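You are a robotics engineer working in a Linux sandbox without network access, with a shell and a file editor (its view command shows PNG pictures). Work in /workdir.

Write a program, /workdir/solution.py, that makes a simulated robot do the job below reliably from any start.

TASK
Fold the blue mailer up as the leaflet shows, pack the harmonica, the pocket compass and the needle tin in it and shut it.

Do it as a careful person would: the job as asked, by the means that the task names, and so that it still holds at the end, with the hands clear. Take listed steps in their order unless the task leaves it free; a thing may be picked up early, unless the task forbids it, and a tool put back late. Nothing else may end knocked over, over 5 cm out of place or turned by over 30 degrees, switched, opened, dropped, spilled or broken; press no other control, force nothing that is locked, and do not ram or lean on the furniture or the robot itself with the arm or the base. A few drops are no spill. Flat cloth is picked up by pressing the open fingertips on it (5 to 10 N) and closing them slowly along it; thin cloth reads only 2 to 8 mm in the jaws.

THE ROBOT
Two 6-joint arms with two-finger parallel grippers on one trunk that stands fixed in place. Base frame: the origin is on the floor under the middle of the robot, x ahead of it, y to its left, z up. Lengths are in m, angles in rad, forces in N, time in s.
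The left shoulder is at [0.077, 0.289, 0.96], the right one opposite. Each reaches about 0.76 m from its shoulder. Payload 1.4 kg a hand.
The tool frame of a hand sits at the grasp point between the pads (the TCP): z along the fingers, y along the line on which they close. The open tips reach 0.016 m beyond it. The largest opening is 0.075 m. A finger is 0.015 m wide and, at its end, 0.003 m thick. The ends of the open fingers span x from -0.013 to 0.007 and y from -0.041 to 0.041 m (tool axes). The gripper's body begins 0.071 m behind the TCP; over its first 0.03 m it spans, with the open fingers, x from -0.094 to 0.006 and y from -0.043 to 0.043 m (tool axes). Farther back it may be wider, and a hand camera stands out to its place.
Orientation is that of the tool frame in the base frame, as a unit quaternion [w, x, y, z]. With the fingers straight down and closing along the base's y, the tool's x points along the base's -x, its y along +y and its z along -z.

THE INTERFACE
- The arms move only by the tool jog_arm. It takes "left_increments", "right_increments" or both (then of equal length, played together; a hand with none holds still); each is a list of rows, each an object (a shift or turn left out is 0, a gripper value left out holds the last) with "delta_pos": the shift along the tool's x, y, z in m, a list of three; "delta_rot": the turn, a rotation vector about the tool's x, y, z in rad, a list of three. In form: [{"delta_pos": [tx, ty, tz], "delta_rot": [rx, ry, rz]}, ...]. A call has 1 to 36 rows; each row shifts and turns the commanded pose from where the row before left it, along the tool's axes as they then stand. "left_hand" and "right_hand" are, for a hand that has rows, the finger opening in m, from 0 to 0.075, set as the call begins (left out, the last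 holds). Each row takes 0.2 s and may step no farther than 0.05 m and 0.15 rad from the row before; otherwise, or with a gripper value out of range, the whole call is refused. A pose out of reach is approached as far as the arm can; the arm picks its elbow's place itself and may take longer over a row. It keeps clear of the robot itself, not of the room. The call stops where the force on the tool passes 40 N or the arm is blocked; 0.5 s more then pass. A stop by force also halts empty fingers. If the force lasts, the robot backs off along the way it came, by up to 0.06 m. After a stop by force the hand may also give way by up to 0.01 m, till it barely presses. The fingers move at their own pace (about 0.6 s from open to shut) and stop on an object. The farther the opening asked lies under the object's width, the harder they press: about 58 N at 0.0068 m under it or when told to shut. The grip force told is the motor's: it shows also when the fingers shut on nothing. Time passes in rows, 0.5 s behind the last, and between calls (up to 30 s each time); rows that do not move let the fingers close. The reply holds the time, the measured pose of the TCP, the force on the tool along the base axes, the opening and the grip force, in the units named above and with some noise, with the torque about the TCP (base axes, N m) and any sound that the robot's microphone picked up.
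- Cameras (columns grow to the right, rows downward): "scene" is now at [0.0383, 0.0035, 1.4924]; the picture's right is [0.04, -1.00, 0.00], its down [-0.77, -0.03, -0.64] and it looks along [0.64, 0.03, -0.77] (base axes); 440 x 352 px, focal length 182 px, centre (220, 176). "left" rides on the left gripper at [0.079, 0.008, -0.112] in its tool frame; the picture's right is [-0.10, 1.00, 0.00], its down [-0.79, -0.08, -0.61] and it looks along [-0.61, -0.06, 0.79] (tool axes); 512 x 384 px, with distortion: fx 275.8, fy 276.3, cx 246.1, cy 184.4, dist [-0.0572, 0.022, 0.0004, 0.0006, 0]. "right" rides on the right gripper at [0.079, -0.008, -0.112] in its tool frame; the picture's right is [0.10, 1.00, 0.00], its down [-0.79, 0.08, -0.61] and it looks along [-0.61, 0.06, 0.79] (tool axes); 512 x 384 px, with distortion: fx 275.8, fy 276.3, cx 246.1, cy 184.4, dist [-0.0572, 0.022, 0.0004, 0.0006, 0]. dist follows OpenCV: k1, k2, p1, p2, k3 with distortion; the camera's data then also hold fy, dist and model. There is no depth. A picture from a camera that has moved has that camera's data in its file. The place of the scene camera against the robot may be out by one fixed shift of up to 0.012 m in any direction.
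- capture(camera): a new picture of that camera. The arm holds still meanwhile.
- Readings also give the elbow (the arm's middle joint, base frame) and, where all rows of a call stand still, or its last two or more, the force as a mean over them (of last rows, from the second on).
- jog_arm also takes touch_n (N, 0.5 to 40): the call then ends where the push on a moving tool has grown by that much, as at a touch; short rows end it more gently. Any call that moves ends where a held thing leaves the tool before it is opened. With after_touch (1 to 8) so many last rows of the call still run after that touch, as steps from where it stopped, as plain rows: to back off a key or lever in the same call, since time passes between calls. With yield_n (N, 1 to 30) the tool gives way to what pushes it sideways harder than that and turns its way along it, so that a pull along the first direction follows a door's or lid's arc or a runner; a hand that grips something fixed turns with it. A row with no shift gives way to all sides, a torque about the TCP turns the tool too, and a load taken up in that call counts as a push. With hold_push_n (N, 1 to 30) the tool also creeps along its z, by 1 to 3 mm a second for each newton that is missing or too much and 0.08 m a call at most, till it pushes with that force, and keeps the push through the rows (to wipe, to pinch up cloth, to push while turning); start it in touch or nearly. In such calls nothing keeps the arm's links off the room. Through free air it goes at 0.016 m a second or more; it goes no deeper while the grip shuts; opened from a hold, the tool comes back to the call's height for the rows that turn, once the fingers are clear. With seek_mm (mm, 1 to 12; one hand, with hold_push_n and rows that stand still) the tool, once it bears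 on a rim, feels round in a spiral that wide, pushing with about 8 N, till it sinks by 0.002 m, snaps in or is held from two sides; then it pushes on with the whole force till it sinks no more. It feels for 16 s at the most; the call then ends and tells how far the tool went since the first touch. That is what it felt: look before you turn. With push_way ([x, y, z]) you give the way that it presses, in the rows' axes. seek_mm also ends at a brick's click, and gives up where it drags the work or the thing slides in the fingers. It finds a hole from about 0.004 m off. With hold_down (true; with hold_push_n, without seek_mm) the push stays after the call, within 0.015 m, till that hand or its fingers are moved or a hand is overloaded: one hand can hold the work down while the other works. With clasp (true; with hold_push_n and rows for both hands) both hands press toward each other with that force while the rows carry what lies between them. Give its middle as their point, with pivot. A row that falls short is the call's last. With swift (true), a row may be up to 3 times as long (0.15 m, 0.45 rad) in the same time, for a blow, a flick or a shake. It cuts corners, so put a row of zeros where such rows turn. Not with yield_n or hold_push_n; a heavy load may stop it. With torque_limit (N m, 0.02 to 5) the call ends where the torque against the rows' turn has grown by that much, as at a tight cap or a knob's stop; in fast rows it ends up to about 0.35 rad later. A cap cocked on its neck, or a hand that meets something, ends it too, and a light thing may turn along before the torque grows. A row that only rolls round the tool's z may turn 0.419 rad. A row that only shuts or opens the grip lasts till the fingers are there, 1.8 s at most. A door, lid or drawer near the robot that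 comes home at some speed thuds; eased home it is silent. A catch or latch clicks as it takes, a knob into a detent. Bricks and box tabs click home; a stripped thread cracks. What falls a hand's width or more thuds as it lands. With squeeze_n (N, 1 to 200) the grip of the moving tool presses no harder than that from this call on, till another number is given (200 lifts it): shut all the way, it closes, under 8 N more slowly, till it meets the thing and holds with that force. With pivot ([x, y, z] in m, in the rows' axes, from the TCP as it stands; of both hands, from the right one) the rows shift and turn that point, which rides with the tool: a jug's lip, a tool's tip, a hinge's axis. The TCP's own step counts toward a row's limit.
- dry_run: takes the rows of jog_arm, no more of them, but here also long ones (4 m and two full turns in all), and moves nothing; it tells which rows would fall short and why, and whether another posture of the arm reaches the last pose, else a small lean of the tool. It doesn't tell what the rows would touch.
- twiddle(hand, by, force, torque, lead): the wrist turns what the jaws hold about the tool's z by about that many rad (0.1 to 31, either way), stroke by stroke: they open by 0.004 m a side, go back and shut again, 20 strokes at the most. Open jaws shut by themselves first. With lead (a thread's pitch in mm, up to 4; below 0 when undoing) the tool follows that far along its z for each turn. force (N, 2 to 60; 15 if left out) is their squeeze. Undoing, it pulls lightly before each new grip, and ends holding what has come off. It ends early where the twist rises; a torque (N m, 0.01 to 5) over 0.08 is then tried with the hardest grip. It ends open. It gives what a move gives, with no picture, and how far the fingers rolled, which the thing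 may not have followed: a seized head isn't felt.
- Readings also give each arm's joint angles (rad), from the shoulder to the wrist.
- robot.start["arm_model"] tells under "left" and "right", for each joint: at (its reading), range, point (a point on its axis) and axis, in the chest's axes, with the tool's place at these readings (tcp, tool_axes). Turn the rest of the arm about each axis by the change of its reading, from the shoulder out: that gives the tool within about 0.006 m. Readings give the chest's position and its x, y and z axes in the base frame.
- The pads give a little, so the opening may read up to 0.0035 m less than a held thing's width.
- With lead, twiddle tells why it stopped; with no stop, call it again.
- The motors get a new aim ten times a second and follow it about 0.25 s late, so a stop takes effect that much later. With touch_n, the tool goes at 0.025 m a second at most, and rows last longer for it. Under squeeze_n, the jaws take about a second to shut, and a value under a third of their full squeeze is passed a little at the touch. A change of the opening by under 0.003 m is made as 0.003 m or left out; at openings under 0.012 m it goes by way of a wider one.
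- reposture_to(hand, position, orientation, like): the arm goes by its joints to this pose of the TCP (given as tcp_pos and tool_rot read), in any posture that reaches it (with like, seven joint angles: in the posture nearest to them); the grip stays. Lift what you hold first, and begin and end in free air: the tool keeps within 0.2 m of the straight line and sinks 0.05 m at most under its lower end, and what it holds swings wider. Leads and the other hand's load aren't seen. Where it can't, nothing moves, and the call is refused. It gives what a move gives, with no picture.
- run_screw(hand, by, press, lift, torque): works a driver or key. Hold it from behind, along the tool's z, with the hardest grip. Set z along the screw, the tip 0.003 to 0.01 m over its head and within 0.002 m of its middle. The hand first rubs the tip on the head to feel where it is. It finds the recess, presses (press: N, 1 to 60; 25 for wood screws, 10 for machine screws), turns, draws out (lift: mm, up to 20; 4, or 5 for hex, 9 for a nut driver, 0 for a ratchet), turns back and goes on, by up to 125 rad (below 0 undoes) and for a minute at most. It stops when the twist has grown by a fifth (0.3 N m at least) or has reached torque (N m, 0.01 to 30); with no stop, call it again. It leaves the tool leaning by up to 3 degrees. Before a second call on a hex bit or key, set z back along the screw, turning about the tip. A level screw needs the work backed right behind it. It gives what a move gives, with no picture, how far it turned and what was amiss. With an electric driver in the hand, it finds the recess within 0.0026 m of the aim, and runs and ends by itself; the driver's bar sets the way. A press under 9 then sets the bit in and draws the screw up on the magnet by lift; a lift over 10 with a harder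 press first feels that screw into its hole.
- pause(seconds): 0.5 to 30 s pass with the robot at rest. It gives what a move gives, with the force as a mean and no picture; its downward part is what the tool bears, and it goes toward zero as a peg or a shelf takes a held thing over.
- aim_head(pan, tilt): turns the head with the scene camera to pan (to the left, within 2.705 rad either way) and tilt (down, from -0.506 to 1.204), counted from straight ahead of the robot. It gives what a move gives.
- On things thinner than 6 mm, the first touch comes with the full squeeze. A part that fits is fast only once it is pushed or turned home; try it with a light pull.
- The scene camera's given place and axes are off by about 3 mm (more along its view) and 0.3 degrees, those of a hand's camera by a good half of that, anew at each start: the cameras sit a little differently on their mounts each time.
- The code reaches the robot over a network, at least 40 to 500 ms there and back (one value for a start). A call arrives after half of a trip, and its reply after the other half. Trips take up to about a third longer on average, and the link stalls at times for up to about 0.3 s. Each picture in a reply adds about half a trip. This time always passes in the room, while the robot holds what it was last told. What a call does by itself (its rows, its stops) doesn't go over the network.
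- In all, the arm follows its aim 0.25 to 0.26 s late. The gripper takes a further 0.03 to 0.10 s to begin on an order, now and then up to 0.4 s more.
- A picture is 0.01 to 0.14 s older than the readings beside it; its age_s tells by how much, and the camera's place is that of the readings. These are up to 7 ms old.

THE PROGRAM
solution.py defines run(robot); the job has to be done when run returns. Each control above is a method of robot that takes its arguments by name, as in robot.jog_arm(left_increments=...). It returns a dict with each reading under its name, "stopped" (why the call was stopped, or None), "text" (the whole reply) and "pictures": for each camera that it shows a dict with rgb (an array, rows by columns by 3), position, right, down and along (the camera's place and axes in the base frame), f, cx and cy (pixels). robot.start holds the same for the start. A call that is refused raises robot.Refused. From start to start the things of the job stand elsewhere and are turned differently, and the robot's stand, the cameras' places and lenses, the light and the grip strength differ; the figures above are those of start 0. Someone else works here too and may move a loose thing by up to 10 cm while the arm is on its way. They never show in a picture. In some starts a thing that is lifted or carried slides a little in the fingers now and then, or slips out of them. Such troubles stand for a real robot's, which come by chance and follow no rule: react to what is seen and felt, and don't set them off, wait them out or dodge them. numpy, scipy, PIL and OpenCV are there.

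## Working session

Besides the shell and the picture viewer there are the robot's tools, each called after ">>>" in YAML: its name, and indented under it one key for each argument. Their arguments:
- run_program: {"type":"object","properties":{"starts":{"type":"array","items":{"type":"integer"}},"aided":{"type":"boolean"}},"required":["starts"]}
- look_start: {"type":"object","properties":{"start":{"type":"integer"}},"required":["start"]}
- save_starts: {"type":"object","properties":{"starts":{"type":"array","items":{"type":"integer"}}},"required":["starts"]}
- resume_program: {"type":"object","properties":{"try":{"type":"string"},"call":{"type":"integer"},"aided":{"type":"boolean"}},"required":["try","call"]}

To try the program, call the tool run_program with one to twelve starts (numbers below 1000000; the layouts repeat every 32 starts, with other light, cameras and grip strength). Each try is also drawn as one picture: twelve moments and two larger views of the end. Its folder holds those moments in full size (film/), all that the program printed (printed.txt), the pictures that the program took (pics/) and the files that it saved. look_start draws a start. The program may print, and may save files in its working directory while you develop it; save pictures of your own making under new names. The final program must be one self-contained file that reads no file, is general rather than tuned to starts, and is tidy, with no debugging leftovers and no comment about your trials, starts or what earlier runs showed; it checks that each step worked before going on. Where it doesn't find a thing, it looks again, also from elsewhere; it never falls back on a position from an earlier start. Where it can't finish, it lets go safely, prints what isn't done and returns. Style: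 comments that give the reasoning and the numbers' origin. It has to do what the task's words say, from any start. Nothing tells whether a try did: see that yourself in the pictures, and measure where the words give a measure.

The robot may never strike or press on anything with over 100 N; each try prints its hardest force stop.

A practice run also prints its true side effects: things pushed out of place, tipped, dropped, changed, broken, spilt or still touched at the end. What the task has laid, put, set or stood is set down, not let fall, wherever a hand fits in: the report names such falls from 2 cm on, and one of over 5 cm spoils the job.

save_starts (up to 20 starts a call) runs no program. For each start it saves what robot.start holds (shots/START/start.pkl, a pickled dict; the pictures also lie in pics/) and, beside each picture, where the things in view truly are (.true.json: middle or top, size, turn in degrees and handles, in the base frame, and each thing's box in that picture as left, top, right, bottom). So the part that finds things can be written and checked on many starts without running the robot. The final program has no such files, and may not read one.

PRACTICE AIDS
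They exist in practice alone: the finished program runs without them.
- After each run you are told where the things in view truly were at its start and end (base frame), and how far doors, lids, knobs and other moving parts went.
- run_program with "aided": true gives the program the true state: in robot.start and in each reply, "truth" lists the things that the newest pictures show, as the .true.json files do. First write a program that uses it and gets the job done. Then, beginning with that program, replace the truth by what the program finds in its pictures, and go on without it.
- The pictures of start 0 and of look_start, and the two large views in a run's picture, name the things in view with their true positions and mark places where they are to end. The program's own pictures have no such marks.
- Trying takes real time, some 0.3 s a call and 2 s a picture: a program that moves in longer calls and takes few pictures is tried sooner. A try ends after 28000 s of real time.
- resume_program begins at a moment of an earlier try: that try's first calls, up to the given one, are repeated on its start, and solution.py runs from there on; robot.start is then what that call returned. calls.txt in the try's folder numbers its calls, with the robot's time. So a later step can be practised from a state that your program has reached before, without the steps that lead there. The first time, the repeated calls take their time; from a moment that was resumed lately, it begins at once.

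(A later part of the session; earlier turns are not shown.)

>>> run_program:
  starts: [13,25,23,16,21,2]
  aided: true

```text
start 13: the program ran to its end; ended at 120 s after 110 calls; force stops 0; side effects: none; picture: runs/058_start13/film.png
truly, at the start (base frame, m): blue mailer middle [0.469, 0.072, 0.741], turned -18.0 degrees; harmonica middle [0.422, -0.323, 0.748], turned 170.0 degrees; blue mailer inside top [0.47, 0.076, 0.743], turned -18.0 degrees; pocket compass middle [0.459, -0.174, 0.748], turned 68.0 degrees; needle tin middle [0.533, 0.516, 0.748], turned 133.0 degrees; blue mailer left front ear middle [0.341, 0.027, 0.741], turned to -0.0 degrees (shut 90.0, open 0.0); blue mailer front wall middle [0.443, -0.007, 0.741], turned to 0.0 degrees (shut 90.0, open 0.0); blue mailer left inner wall middle [0.289, 0.129, 0.741], turned to -0.0 degrees (shut 90.0, open 0.0); blue mailer left wall top middle [0.321, 0.119, 0.741], turned to -0.0 degrees (shut 90.0, open 0.0); blue mailer left outer wall middle [0.354, 0.108, 0.741], turned to -0.0 degrees (shut 90.0, open 0.0); blue mailer left back ear middle [0.391, 0.182, 0.741], turned to 0.0 degrees (shut 90.0, open 0.0); blue mailer left lid wing middle [0.424, 0.259, 0.741], turned to 0.0 degrees (shut 90.0, open 0.0); blue mailer right front ear middle [0.546, -0.039, 0.741], turned to -0.0 degrees (shut 90.0, open 0.0); blue mailer back wall middle [0.494, 0.151, 0.741], turned to -0.0 degrees (shut 90.0, open 0.0); blue mailer lid middle [0.519, 0.228, 0.741], turned to -0.0 degrees (shut 90.0, open 0.0); blue mailer right outer wall middle [0.583, 0.035, 0.741], turned to -0.0 degrees (shut 90.0, open 0.0)
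truly, at the end (base frame, m): blue mailer middle [0.469, 0.072, 0.741], turned -18.0 degrees; harmonica middle [0.422, -0.323, 0.748], turned 170.0 degrees; blue mailer inside top [0.47, 0.076, 0.743], turned -18.0 degrees; pocket compass middle [0.459, -0.174, 0.748], turned 68.0 degrees; needle tin middle [0.533, 0.516, 0.748], turned 133.0 degrees; blue mailer right front ear middle [0.546, -0.039, 0.741], turned to -0.0 degrees (shut 90.0, open 0.0); blue mailer front wall middle [0.443, -0.007, 0.741], turned to 0.0 degrees (shut 90.0, open 0.0); blue mailer tuck flap middle [0.543, 0.302, 0.741], turned to -0.0 degrees (shut 90.0, open 0.0); blue mailer right outer wall middle [0.583, 0.035, 0.741], turned to -0.0 degrees (shut 90.0, open 0.0); blue mailer left front ear middle [0.341, 0.027, 0.741], turned to -0.0 degrees (shut 90.0, open 0.0); blue mailer right inner wall middle [0.648, 0.014, 0.741], turned to -0.0 degrees (shut 90.0, open 0.0); blue mailer left lid wing middle [0.424, 0.259, 0.741], turned to 0.0 degrees (shut 90.0, open 0.0); blue mailer lid middle [0.519, 0.228, 0.741], turned to -0.0 degrees (shut 90.0, open 0.0); blue mailer left outer wall middle [0.354, 0.108, 0.741], turned to -0.0 degrees (shut 90.0, open 0.0); blue mailer right back ear middle [0.596, 0.117, 0.741], turned to 0.0 degrees (shut 90.0, open 0.0); blue mailer back wall middle [0.494, 0.151, 0.741], turned to -0.0 degrees (shut 90.0, open 0.0)
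truly, parts that move: blue mailer left front ear turns from 90 (shut) to 0 (open) degrees: -0 at the start, -0 to -0 on the way, -0 at the end; blue mailer front wall turns from 90 (shut) to 0 (open) degrees: 0 at the start, 0 to 0 on the way, 0 at the end; blue mailer left inner wall turns from 90 (shut) to 0 (open) degrees: -0 at the start, -0 to -0 on the way, -0 at the end; blue mailer left wall top turns from 90 (shut) to 0 (open) degrees: -0 at the start, -0 to -0 on the way, -0 at the end; blue mailer left outer wall turns from 90 (shut) to 0 (open) degrees: -0 at the start, -0 to -0 on the way, -0 at the end; blue mailer left back ear turns from 90 (shut) to 0 (open) degrees: 0 at the start, 0 to 0 on the way, 0 at the end; blue mailer left lid wing turns from 90 (shut) to 0 (open) degrees: 0 at the start, 0 to 0 on the way, 0 at the end; blue mailer right front ear turns from 90 (shut) to 0 (open) degrees: -0 at the start, -0 to -0 on the way, -0 at the end
the right hand cannot reach [ 0.5 -0.1  0.9] (73 mm)
   est 471.0 73.1 72.5  
   tru 469 72 72

start 25: the program ran to its end; ended at 120 s after 98 calls; force stops 0; side effects: none; picture: runs/058_start25/film.png
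truly, at the start (base frame, m): blue mailer middle [0.454, -0.143, 0.741], turned -103.0 degrees; harmonica middle [0.742, -0.288, 0.748], turned -75.0 degrees; blue mailer inside top [0.458, -0.144, 0.743], turned -103.0 degrees; pocket compass middle [0.579, -0.334, 0.748], turned -155.0 degrees; needle tin middle [0.483, 0.146, 0.748], turned 78.0 degrees; blue mailer right front ear middle [0.35, -0.229, 0.741], turned to -0.0 degrees (shut 90.0, open 0.0); blue mailer right wall top middle [0.419, -0.294, 0.741], turned to -0.0 degrees (shut 90.0, open 0.0); blue mailer right inner wall middle [0.411, -0.327, 0.741], turned to -0.0 degrees (shut 90.0, open 0.0); blue mailer right outer wall middle [0.427, -0.26, 0.741], turned to 0.0 degrees (shut 90.0, open 0.0); blue mailer left front ear middle [0.399, -0.02, 0.741], turned to -0.0 degrees (shut 90.0, open 0.0); blue mailer front wall middle [0.373, -0.124, 0.741], turned to 0.0 degrees (shut 90.0, open 0.0); blue mailer right back ear middle [0.509, -0.266, 0.741], turned to 0.0 degrees (shut 90.0, open 0.0); blue mailer left wall top middle [0.489, 0.008, 0.741], turned to -0.0 degrees (shut 90.0, open 0.0); blue mailer left inner wall middle [0.497, 0.041, 0.741], turned to -0.0 degrees (shut 90.0, open 0.0); blue mailer left outer wall middle [0.481, -0.026, 0.741], turned to 0.0 degrees (shut 90.0, open 0.0); blue mailer back wall middle [0.535, -0.162, 0.741], turned to -0.0 degrees (shut 90.0, open 0.0)
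truly, at the end (base frame, m): blue mailer middle [0.454, -0.143, 0.741], turned -103.0 degrees; harmonica middle [0.742, -0.288, 0.748], turned -75.0 degrees; blue mailer inside top [0.458, -0.144, 0.743], turned -103.0 degrees; pocket compass middle [0.579, -0.334, 0.748], turned -155.0 degrees; needle tin middle [0.483, 0.146, 0.748], turned 78.0 degrees; blue mailer right lid wing middle [0.591, -0.278, 0.741], turned to -0.0 degrees (shut 90.0, open 0.0); blue mailer left inner wall middle [0.497, 0.041, 0.741], turned to -0.0 degrees (shut 90.0, open 0.0); blue mailer right back ear middle [0.509, -0.266, 0.741], turned to 0.0 degrees (shut 90.0, open 0.0); blue mailer left wall top middle [0.489, 0.008, 0.741], turned to -0.0 degrees (shut 90.0, open 0.0); blue mailer left outer wall middle [0.481, -0.026, 0.741], turned to 0.0 degrees (shut 90.0, open 0.0); blue mailer lid middle [0.614, -0.18, 0.741], turned to -0.0 degrees (shut 90.0, open 0.0); blue mailer tuck flap middle [0.69, -0.198, 0.741], turned to -0.0 degrees (shut 90.0, open 0.0); blue mailer left front ear middle [0.399, -0.02, 0.741], turned to -0.0 degrees (shut 90.0, open 0.0); blue mailer right wall top middle [0.419, -0.294, 0.741], turned to -0.0 degrees (shut 90.0, open 0.0); blue mailer right inner wall middle [0.411, -0.327, 0.741], turned to -0.0 degrees (shut 90.0, open 0.0); blue mailer back wall middle [0.535, -0.162, 0.741], turned to -0.0 degrees (shut 90.0, open 0.0)
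truly, parts that move: blue mailer right front ear turns from 90 (shut) to 0 (open) degrees: -0 at the start, -0 to -0 on the way, -0 at the end; blue mailer right wall top turns from 90 (shut) to 0 (open) degrees: -0 at the start, -0 to -0 on the way, -0 at the end; blue mailer right inner wall turns from 90 (shut) to 0 (open) degrees: -0 at the start, -0 to -0 on the way, -0 at the end; blue mailer right outer wall turns from 90 (shut) to 0 (open) degrees: 0 at the start, 0 to 0 on the way, 0 at the end; blue mailer left front ear turns from 90 (shut) to 0 (open) degrees: -0 at the start, -0 to -0 on the way, -0 at the end; blue mailer front wall turns from 90 (shut) to 0 (open) degrees: 0 at the start, 0 to 0 on the way, 0 at the end; blue mailer right back ear turns from 90 (shut) to 0 (open) degrees: 0 at the start, 0 to 0 on the way, 0 at the end; blue mailer left wall top turns from 90 (shut) to 0 (open) degrees: -0 at the start, -0 to -0 on the way, -0 at the end
the left hand cannot reach [0.5 0.1 0.9] (70 mm)
   est 453.5 -141.1 -12.7  
   tru 454 -143 -13 
the right hand cannot reach [ 0.8 -0.3  0.9] (43 mm)

start 23: the program ran to its end; ended at 113 s after 108 calls; force stops 0; side effects: none; picture: runs/058_start23/film.png
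truly, at the start (base frame, m): blue mailer middle [0.472, -0.164, 0.741], turned -62.0 degrees; harmonica middle [0.391, -0.386, 0.748], turned -86.0 degrees; blue mailer inside top [0.476, -0.162, 0.743], turned -62.0 degrees; pocket compass middle [0.485, -0.433, 0.748], turned -15.0 degrees; needle tin middle [0.584, 0.294, 0.748], turned 96.0 degrees; blue mailer left inner wall middle [0.383, 0.003, 0.741], turned to -0.0 degrees (shut 90.0, open 0.0); blue mailer left wall top middle [0.399, -0.027, 0.741], turned to -0.0 degrees (shut 90.0, open 0.0); blue mailer left front ear middle [0.35, -0.107, 0.741], turned to -0.0 degrees (shut 90.0, open 0.0); blue mailer left outer wall middle [0.416, -0.058, 0.741], turned to -0.0 degrees (shut 90.0, open 0.0); blue mailer front wall middle [0.399, -0.203, 0.741], turned to 0.0 degrees (shut 90.0, open 0.0); blue mailer right front ear middle [0.451, -0.297, 0.741], turned to -0.0 degrees (shut 90.0, open 0.0); blue mailer left back ear middle [0.493, -0.031, 0.741], turned to 0.0 degrees (shut 90.0, open 0.0); blue mailer right outer wall middle [0.529, -0.27, 0.741], turned to -0.0 degrees (shut 90.0, open 0.0); blue mailer right wall top middle [0.545, -0.3, 0.741], turned to -0.0 degrees (shut 90.0, open 0.0); blue mailer left lid wing middle [0.57, 0.002, 0.741], turned to 0.0 degrees (shut 90.0, open 0.0); blue mailer back wall middle [0.546, -0.125, 0.741], turned to -0.0 degrees (shut 90.0, open 0.0)
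truly, at the end (base frame, m): blue mailer middle [0.472, -0.164, 0.741], turned -62.0 degrees; harmonica middle [0.391, -0.386, 0.748], turned -86.0 degrees; blue mailer inside top [0.476, -0.162, 0.743], turned -62.0 degrees; pocket compass middle [0.485, -0.433, 0.748], turned -15.0 degrees; needle tin middle [0.584, 0.294, 0.748], turned 96.0 degrees; blue mailer right inner wall middle [0.561, -0.33, 0.741], turned to -0.0 degrees (shut 90.0, open 0.0); blue mailer right wall top middle [0.545, -0.3, 0.741], turned to -0.0 degrees (shut 90.0, open 0.0); blue mailer right front ear middle [0.451, -0.297, 0.741], turned to -0.0 degrees (shut 90.0, open 0.0); silvered amplifier tube middle [0.593, -0.599, 0.79], turned -90.0 degrees; silvered amplifier tube middle [0.527, -0.632, 0.79], turned -90.0 degrees; blue mailer right outer wall middle [0.529, -0.27, 0.741], turned to -0.0 degrees (shut 90.0, open 0.0); copper shield can middle [0.405, -0.62, 0.773], turned -90.0 degrees; silvered amplifier tube middle [0.593, -0.665, 0.79], turned -90.0 degrees; tube holder middle [0.56, -0.665, 0.748], turned -90.0 degrees; blue mailer right back ear middle [0.595, -0.22, 0.741], turned to 0.0 degrees (shut 90.0, open 0.0); amber detector tube middle [0.527, -0.698, 0.79], turned -90.0 degrees
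truly, parts that move: blue mailer left inner wall turns from 90 (shut) to 0 (open) degrees: -0 at the start, -0 to -0 on the way, -0 at the end; blue mailer left wall top turns from 90 (shut) to 0 (open) degrees: -0 at the start, -0 to -0 on the way, -0 at the end; blue mailer left front ear turns from 90 (shut) to 0 (open) degrees: -0 at the start, -0 to -0 on the way, -0 at the end; blue mailer left outer wall turns from 90 (shut) to 0 (open) degrees: -0 at the start, -0 to -0 on the way, -0 at the end; blue mailer front wall turns from 90 (shut) to 0 (open) degrees: 0 at the start, 0 to 0 on the way, 0 at the end; blue mailer right front ear turns from 90 (shut) to 0 (open) degrees: -0 at the start, -0 to -0 on the way, -0 at the end; blue mailer left back ear turns from 90 (shut) to 0 (open) degrees: 0 at the start, 0 to 0 on the way, 0 at the end; blue mailer right outer wall turns from 90 (shut) to 0 (open) degrees: -0 at the start, -0 to -0 on the way, -0 at the end
the left hand cannot reach [0.5 0.1 0.9] (67 mm)
   est 473.4 -160.5 28.1  
   tru 472 -164 28

start 16: the program ran to its end; ended at 110 s after 101 calls; force stops 0; side effects: none; picture: runs/058_start16/film.png
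truly, at the start (base frame, m): blue mailer middle [0.473, 0.192, 0.741], turned 62.0 degrees; harmonica middle [0.329, -0.192, 0.748], turned -104.0 degrees; blue mailer inside top [0.47, 0.194, 0.743], turned 62.0 degrees; pocket compass middle [0.464, -0.249, 0.748], turned 54.0 degrees; needle tin middle [0.355, 0.456, 0.748], turned 107.0 degrees; blue mailer left inner wall middle [0.384, 0.026, 0.741], turned to -0.0 degrees (shut 90.0, open 0.0); blue mailer left wall top middle [0.4, 0.056, 0.741], turned to -0.0 degrees (shut 90.0, open 0.0); blue mailer lid middle [0.328, 0.27, 0.741], turned to -0.0 degrees (shut 90.0, open 0.0); blue mailer left back ear middle [0.35, 0.136, 0.741], turned to 0.0 degrees (shut 90.0, open 0.0); blue mailer left lid wing middle [0.281, 0.182, 0.741], turned to 0.0 degrees (shut 90.0, open 0.0); blue mailer left outer wall middle [0.416, 0.087, 0.741], turned to -0.0 degrees (shut 90.0, open 0.0); blue mailer tuck flap middle [0.26, 0.307, 0.741], turned to -0.0 degrees (shut 90.0, open 0.0); blue mailer back wall middle [0.4, 0.232, 0.741], turned to -0.0 degrees (shut 90.0, open 0.0); blue mailer right lid wing middle [0.376, 0.358, 0.741], turned to 0.0 degrees (shut 90.0, open 0.0); blue mailer right back ear middle [0.452, 0.326, 0.741], turned to 0.0 degrees (shut 90.0, open 0.0); blue mailer left front ear middle [0.494, 0.059, 0.741], turned to -0.0 degrees (shut 90.0, open 0.0)
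truly, at the end (base frame, m): blue mailer middle [0.473, 0.192, 0.741], turned 62.0 degrees; harmonica middle [0.329, -0.192, 0.748], turned -104.0 degrees; blue mailer inside top [0.47, 0.194, 0.743], turned 62.0 degrees; pocket compass middle [0.464, -0.249, 0.748], turned 54.0 degrees; needle tin middle [0.355, 0.456, 0.748], turned 107.0 degrees; blue mailer right lid wing middle [0.376, 0.358, 0.741], turned to 0.0 degrees (shut 90.0, open 0.0); blue mailer right back ear middle [0.452, 0.326, 0.741], turned to 0.0 degrees (shut 90.0, open 0.0); blue mailer tuck flap middle [0.26, 0.307, 0.741], turned to -0.0 degrees (shut 90.0, open 0.0); blue mailer lid middle [0.328, 0.27, 0.741], turned to -0.0 degrees (shut 90.0, open 0.0); blue mailer right inner wall middle [0.563, 0.358, 0.741], turned to -0.0 degrees (shut 90.0, open 0.0); blue mailer right wall top middle [0.547, 0.329, 0.741], turned to -0.0 degrees (shut 90.0, open 0.0); blue mailer right outer wall middle [0.53, 0.298, 0.741], turned to -0.0 degrees (shut 90.0, open 0.0); blue mailer back wall middle [0.4, 0.232, 0.741], turned to -0.0 degrees (shut 90.0, open 0.0); blue mailer left inner wall middle [0.384, 0.026, 0.741], turned to -0.0 degrees (shut 90.0, open 0.0); blue mailer left lid wing middle [0.281, 0.182, 0.741], turned to 0.0 degrees (shut 90.0, open 0.0); blue mailer left front ear middle [0.494, 0.059, 0.741], turned to -0.0 degrees (shut 90.0, open 0.0)
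truly, parts that move: blue mailer left inner wall turns from 90 (shut) to 0 (open) degrees: -0 at the start, -0 to -0 on the way, -0 at the end; blue mailer left wall top turns from 90 (shut) to 0 (open) degrees: -0 at the start, -0 to -0 on the way, -0 at the end; blue mailer lid turns from 90 (shut) to 0 (open) degrees: -0 at the start, -0 to -0 on the way, -0 at the end; blue mailer left back ear turns from 90 (shut) to 0 (open) degrees: 0 at the start, 0 to 0 on the way, 0 at the end; blue mailer left lid wing turns from 90 (shut) to 0 (open) degrees: 0 at the start, 0 to 0 on the way, 0 at the end; blue mailer left outer wall turns from 90 (shut) to 0 (open) degrees: -0 at the start, -0 to -0 on the way, -0 at the end; blue mailer tuck flap turns from 90 (shut) to 0 (open) degrees: -0 at the start, -0 to -0 on the way, -0 at the end; blue mailer back wall turns from 90 (shut) to 0 (open) degrees: -0 at the start, -0 to -0 on the way, -0 at the end
the right hand cannot reach [ 0.5 -0.   0.9] (76 mm)
   est 481.0 192.8 151.7  
   tru 473 192 152

start 21: the program ran to its end; ended at 159 s after 103 calls; force stops 0; side effects: none; picture: runs/058_start21/film.png
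truly, at the start (base frame, m): blue mailer middle [0.371, -0.004, 0.741], turned -118.0 degrees; harmonica middle [0.414, -0.341, 0.748], turned 87.0 degrees; blue mailer inside top [0.375, -0.005, 0.743], turned -118.0 degrees; pocket compass middle [0.494, -0.255, 0.748], turned 155.0 degrees; needle tin middle [0.316, 0.22, 0.748], turned -66.0 degrees; blue mailer front wall middle [0.298, 0.035, 0.741], turned to 0.0 degrees (shut 90.0, open 0.0); blue mailer right inner wall middle [0.283, -0.171, 0.741], turned to -0.0 degrees (shut 90.0, open 0.0); blue mailer right wall top middle [0.299, -0.141, 0.741], turned to -0.0 degrees (shut 90.0, open 0.0); blue mailer right back ear middle [0.393, -0.137, 0.741], turned to 0.0 degrees (shut 90.0, open 0.0); blue mailer right outer wall middle [0.315, -0.11, 0.741], turned to -0.0 degrees (shut 90.0, open 0.0); blue mailer left front ear middle [0.349, 0.13, 0.741], turned to -0.0 degrees (shut 90.0, open 0.0); blue mailer right front ear middle [0.249, -0.061, 0.741], turned to -0.0 degrees (shut 90.0, open 0.0); blue mailer right lid wing middle [0.47, -0.168, 0.741], turned to 0.0 degrees (shut 90.0, open 0.0); blue mailer left outer wall middle [0.427, 0.103, 0.741], turned to -0.0 degrees (shut 90.0, open 0.0); blue mailer back wall middle [0.445, -0.042, 0.741], turned to -0.0 degrees (shut 90.0, open 0.0); blue mailer left wall top middle [0.443, 0.134, 0.741], turned to -0.0 degrees (shut 90.0, open 0.0)
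truly, at the end (base frame, m): blue mailer middle [0.371, -0.004, 0.741], turned -118.0 degrees; harmonica middle [0.414, -0.341, 0.748], turned 87.0 degrees; blue mailer inside top [0.375, -0.005, 0.743], turned -118.0 degrees; pocket compass middle [0.494, -0.255, 0.748], turned 155.0 degrees; needle tin middle [0.316, 0.22, 0.748], turned -66.0 degrees; blue mailer right lid wing middle [0.47, -0.168, 0.741], turned to 0.0 degrees (shut 90.0, open 0.0); blue mailer left front ear middle [0.349, 0.13, 0.741], turned to -0.0 degrees (shut 90.0, open 0.0); blue mailer left inner wall middle [0.459, 0.164, 0.741], turned to -0.0 degrees (shut 90.0, open 0.0); blue mailer left wall top middle [0.443, 0.134, 0.741], turned to -0.0 degrees (shut 90.0, open 0.0); blue mailer left outer wall middle [0.427, 0.103, 0.741], turned to -0.0 degrees (shut 90.0, open 0.0); blue mailer tuck flap middle [0.586, -0.116, 0.741], turned to -0.0 degrees (shut 90.0, open 0.0); blue mailer right back ear middle [0.393, -0.137, 0.741], turned to 0.0 degrees (shut 90.0, open 0.0); blue mailer lid middle [0.517, -0.08, 0.741], turned to -0.0 degrees (shut 90.0, open 0.0); blue mailer front wall middle [0.298, 0.035, 0.741], turned to 0.0 degrees (shut 90.0, open 0.0); blue mailer back wall middle [0.445, -0.042, 0.741], turned to -0.0 degrees (shut 90.0, open 0.0); blue mailer left back ear middle [0.493, 0.054, 0.741], turned to 0.0 degrees (shut 90.0, open 0.0)
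truly, parts that move: blue mailer front wall turns from 90 (shut) to 0 (open) degrees: 0 at the start, 0 to 0 on the way, 0 at the end; blue mailer right inner wall turns from 90 (shut) to 0 (open) degrees: -0 at the start, -0 to -0 on the way, -0 at the end; blue mailer right wall top turns from 90 (shut) to 0 (open) degrees: -0 at the start, -0 to -0 on the way, -0 at the end; blue mailer right back ear turns from 90 (shut) to 0 (open) degrees: 0 at the start, 0 to 0 on the way, 0 at the end; blue mailer right outer wall turns from 90 (shut) to 0 (open) degrees: -0 at the start, -0 to -0 on the way, -0 at the end; blue mailer left front ear turns from 90 (shut) to 0 (open) degrees: -0 at the start, -0 to -0 on the way, -0 at the end; blue mailer right front ear turns from 90 (shut) to 0 (open) degrees: -0 at the start, -0 to -0 on the way, -0 at the end; blue mailer right lid wing turns from 90 (shut) to 0 (open) degrees: 0 at the start, 0 to 0 on the way, 0 at the end
the left hand cannot reach [0.5 0.1 0.9] (13 mm)
   est 377.4 -5.2 -27.5  
   tru 371 -4 -28

start 2: the program ran to its end; ended at 115 s after 107 calls; force stops 0; side effects: none; picture: runs/058_start2/film.png
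truly, at the start (base frame, m): blue mailer middle [0.453, 0.195, 0.741], turned -161.0 degrees; harmonica middle [0.585, -0.193, 0.748], turned -74.0 degrees; blue mailer inside top [0.454, 0.191, 0.743], turned -161.0 degrees; pocket compass middle [0.447, -0.135, 0.748], turned 41.0 degrees; needle tin middle [0.533, 0.422, 0.748], turned 115.0 degrees; copper shield can middle [0.355, -0.52, 0.773], turned -90.0 degrees; silvered amplifier tube middle [0.477, -0.532, 0.79], turned -90.0 degrees; blue mailer right front ear middle [0.325, 0.238, 0.741], turned to -0.0 degrees (shut 90.0, open 0.0); blue mailer right outer wall middle [0.339, 0.156, 0.741], turned to -0.0 degrees (shut 90.0, open 0.0); blue mailer right wall top middle [0.306, 0.145, 0.741], turned to -0.0 degrees (shut 90.0, open 0.0); blue mailer right inner wall middle [0.274, 0.135, 0.741], turned to -0.0 degrees (shut 90.0, open 0.0); copper shield can middle [0.355, -0.61, 0.773], turned -90.0 degrees; blue mailer front wall middle [0.426, 0.273, 0.741], turned to 0.0 degrees (shut 90.0, open 0.0); amber detector tube middle [0.477, -0.598, 0.79], turned -90.0 degrees; silvered amplifier tube middle [0.543, -0.499, 0.79], turned -90.0 degrees; blue mailer right back ear middle [0.377, 0.083, 0.741], turned to 0.0 degrees (shut 90.0, open 0.0)
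truly, at the end (base frame, m): blue mailer middle [0.453, 0.195, 0.741], turned -161.0 degrees; harmonica middle [0.585, -0.193, 0.748], turned -74.0 degrees; blue mailer inside top [0.454, 0.191, 0.743], turned -161.0 degrees; pocket compass middle [0.447, -0.135, 0.748], turned 41.0 degrees; needle tin middle [0.533, 0.422, 0.748], turned 115.0 degrees; blue mailer left front ear middle [0.529, 0.306, 0.741], turned to -0.0 degrees (shut 90.0, open 0.0); blue mailer tuck flap middle [0.53, -0.035, 0.741], turned to -0.0 degrees (shut 90.0, open 0.0); blue mailer right lid wing middle [0.41, 0.007, 0.741], turned to 0.0 degrees (shut 90.0, open 0.0); blue mailer lid middle [0.505, 0.039, 0.741], turned to -0.0 degrees (shut 90.0, open 0.0); blue mailer left wall top middle [0.6, 0.244, 0.741], turned to -0.0 degrees (shut 90.0, open 0.0); blue mailer left inner wall middle [0.632, 0.255, 0.741], turned to -0.0 degrees (shut 90.0, open 0.0); blue mailer front wall middle [0.426, 0.273, 0.741], turned to 0.0 degrees (shut 90.0, open 0.0); blue mailer left outer wall middle [0.566, 0.233, 0.741], turned to -0.0 degrees (shut 90.0, open 0.0); blue mailer right back ear middle [0.377, 0.083, 0.741], turned to 0.0 degrees (shut 90.0, open 0.0); blue mailer left lid wing middle [0.6, 0.071, 0.741], turned to 0.0 degrees (shut 90.0, open 0.0); blue mailer back wall middle [0.479, 0.116, 0.741], turned to -0.0 degrees (shut 90.0, open 0.0)
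truly, parts that move: blue mailer right front ear turns from 90 (shut) to 0 (open) degrees: -0 at the start, -0 to -0 on the way, -0 at the end; blue mailer right outer wall turns from 90 (shut) to 0 (open) degrees: -0 at the start, -0 to -0 on the way, -0 at the end; blue mailer right wall top turns from 90 (shut) to 0 (open) degrees: -0 at the start, -0 to -0 on the way, -0 at the end; blue mailer right inner wall turns from 90 (shut) to 0 (open) degrees: -0 at the start, -0 to -0 on the way, -0 at the end; blue mailer front wall turns from 90 (shut) to 0 (open) degrees: 0 at the start, 0 to 0 on the way, 0 at the end; blue mailer right back ear turns from 90 (shut) to 0 (open) degrees: 0 at the start, 0 to 0 on the way, 0 at the end; blue mailer left front ear turns from 90 (shut) to 0 (open) degrees: -0 at the start, -0 to -0 on the way, -0 at the end; blue mailer back wall turns from 90 (shut) to 0 (open) degrees: -0 at the start, -0 to -0 on the way, -0 at the end
the right hand cannot reach [ 0.5 -0.1  0.9] (73 mm)
   est 456.4 197.3 -71.4  
   tru 453 195 -71
```

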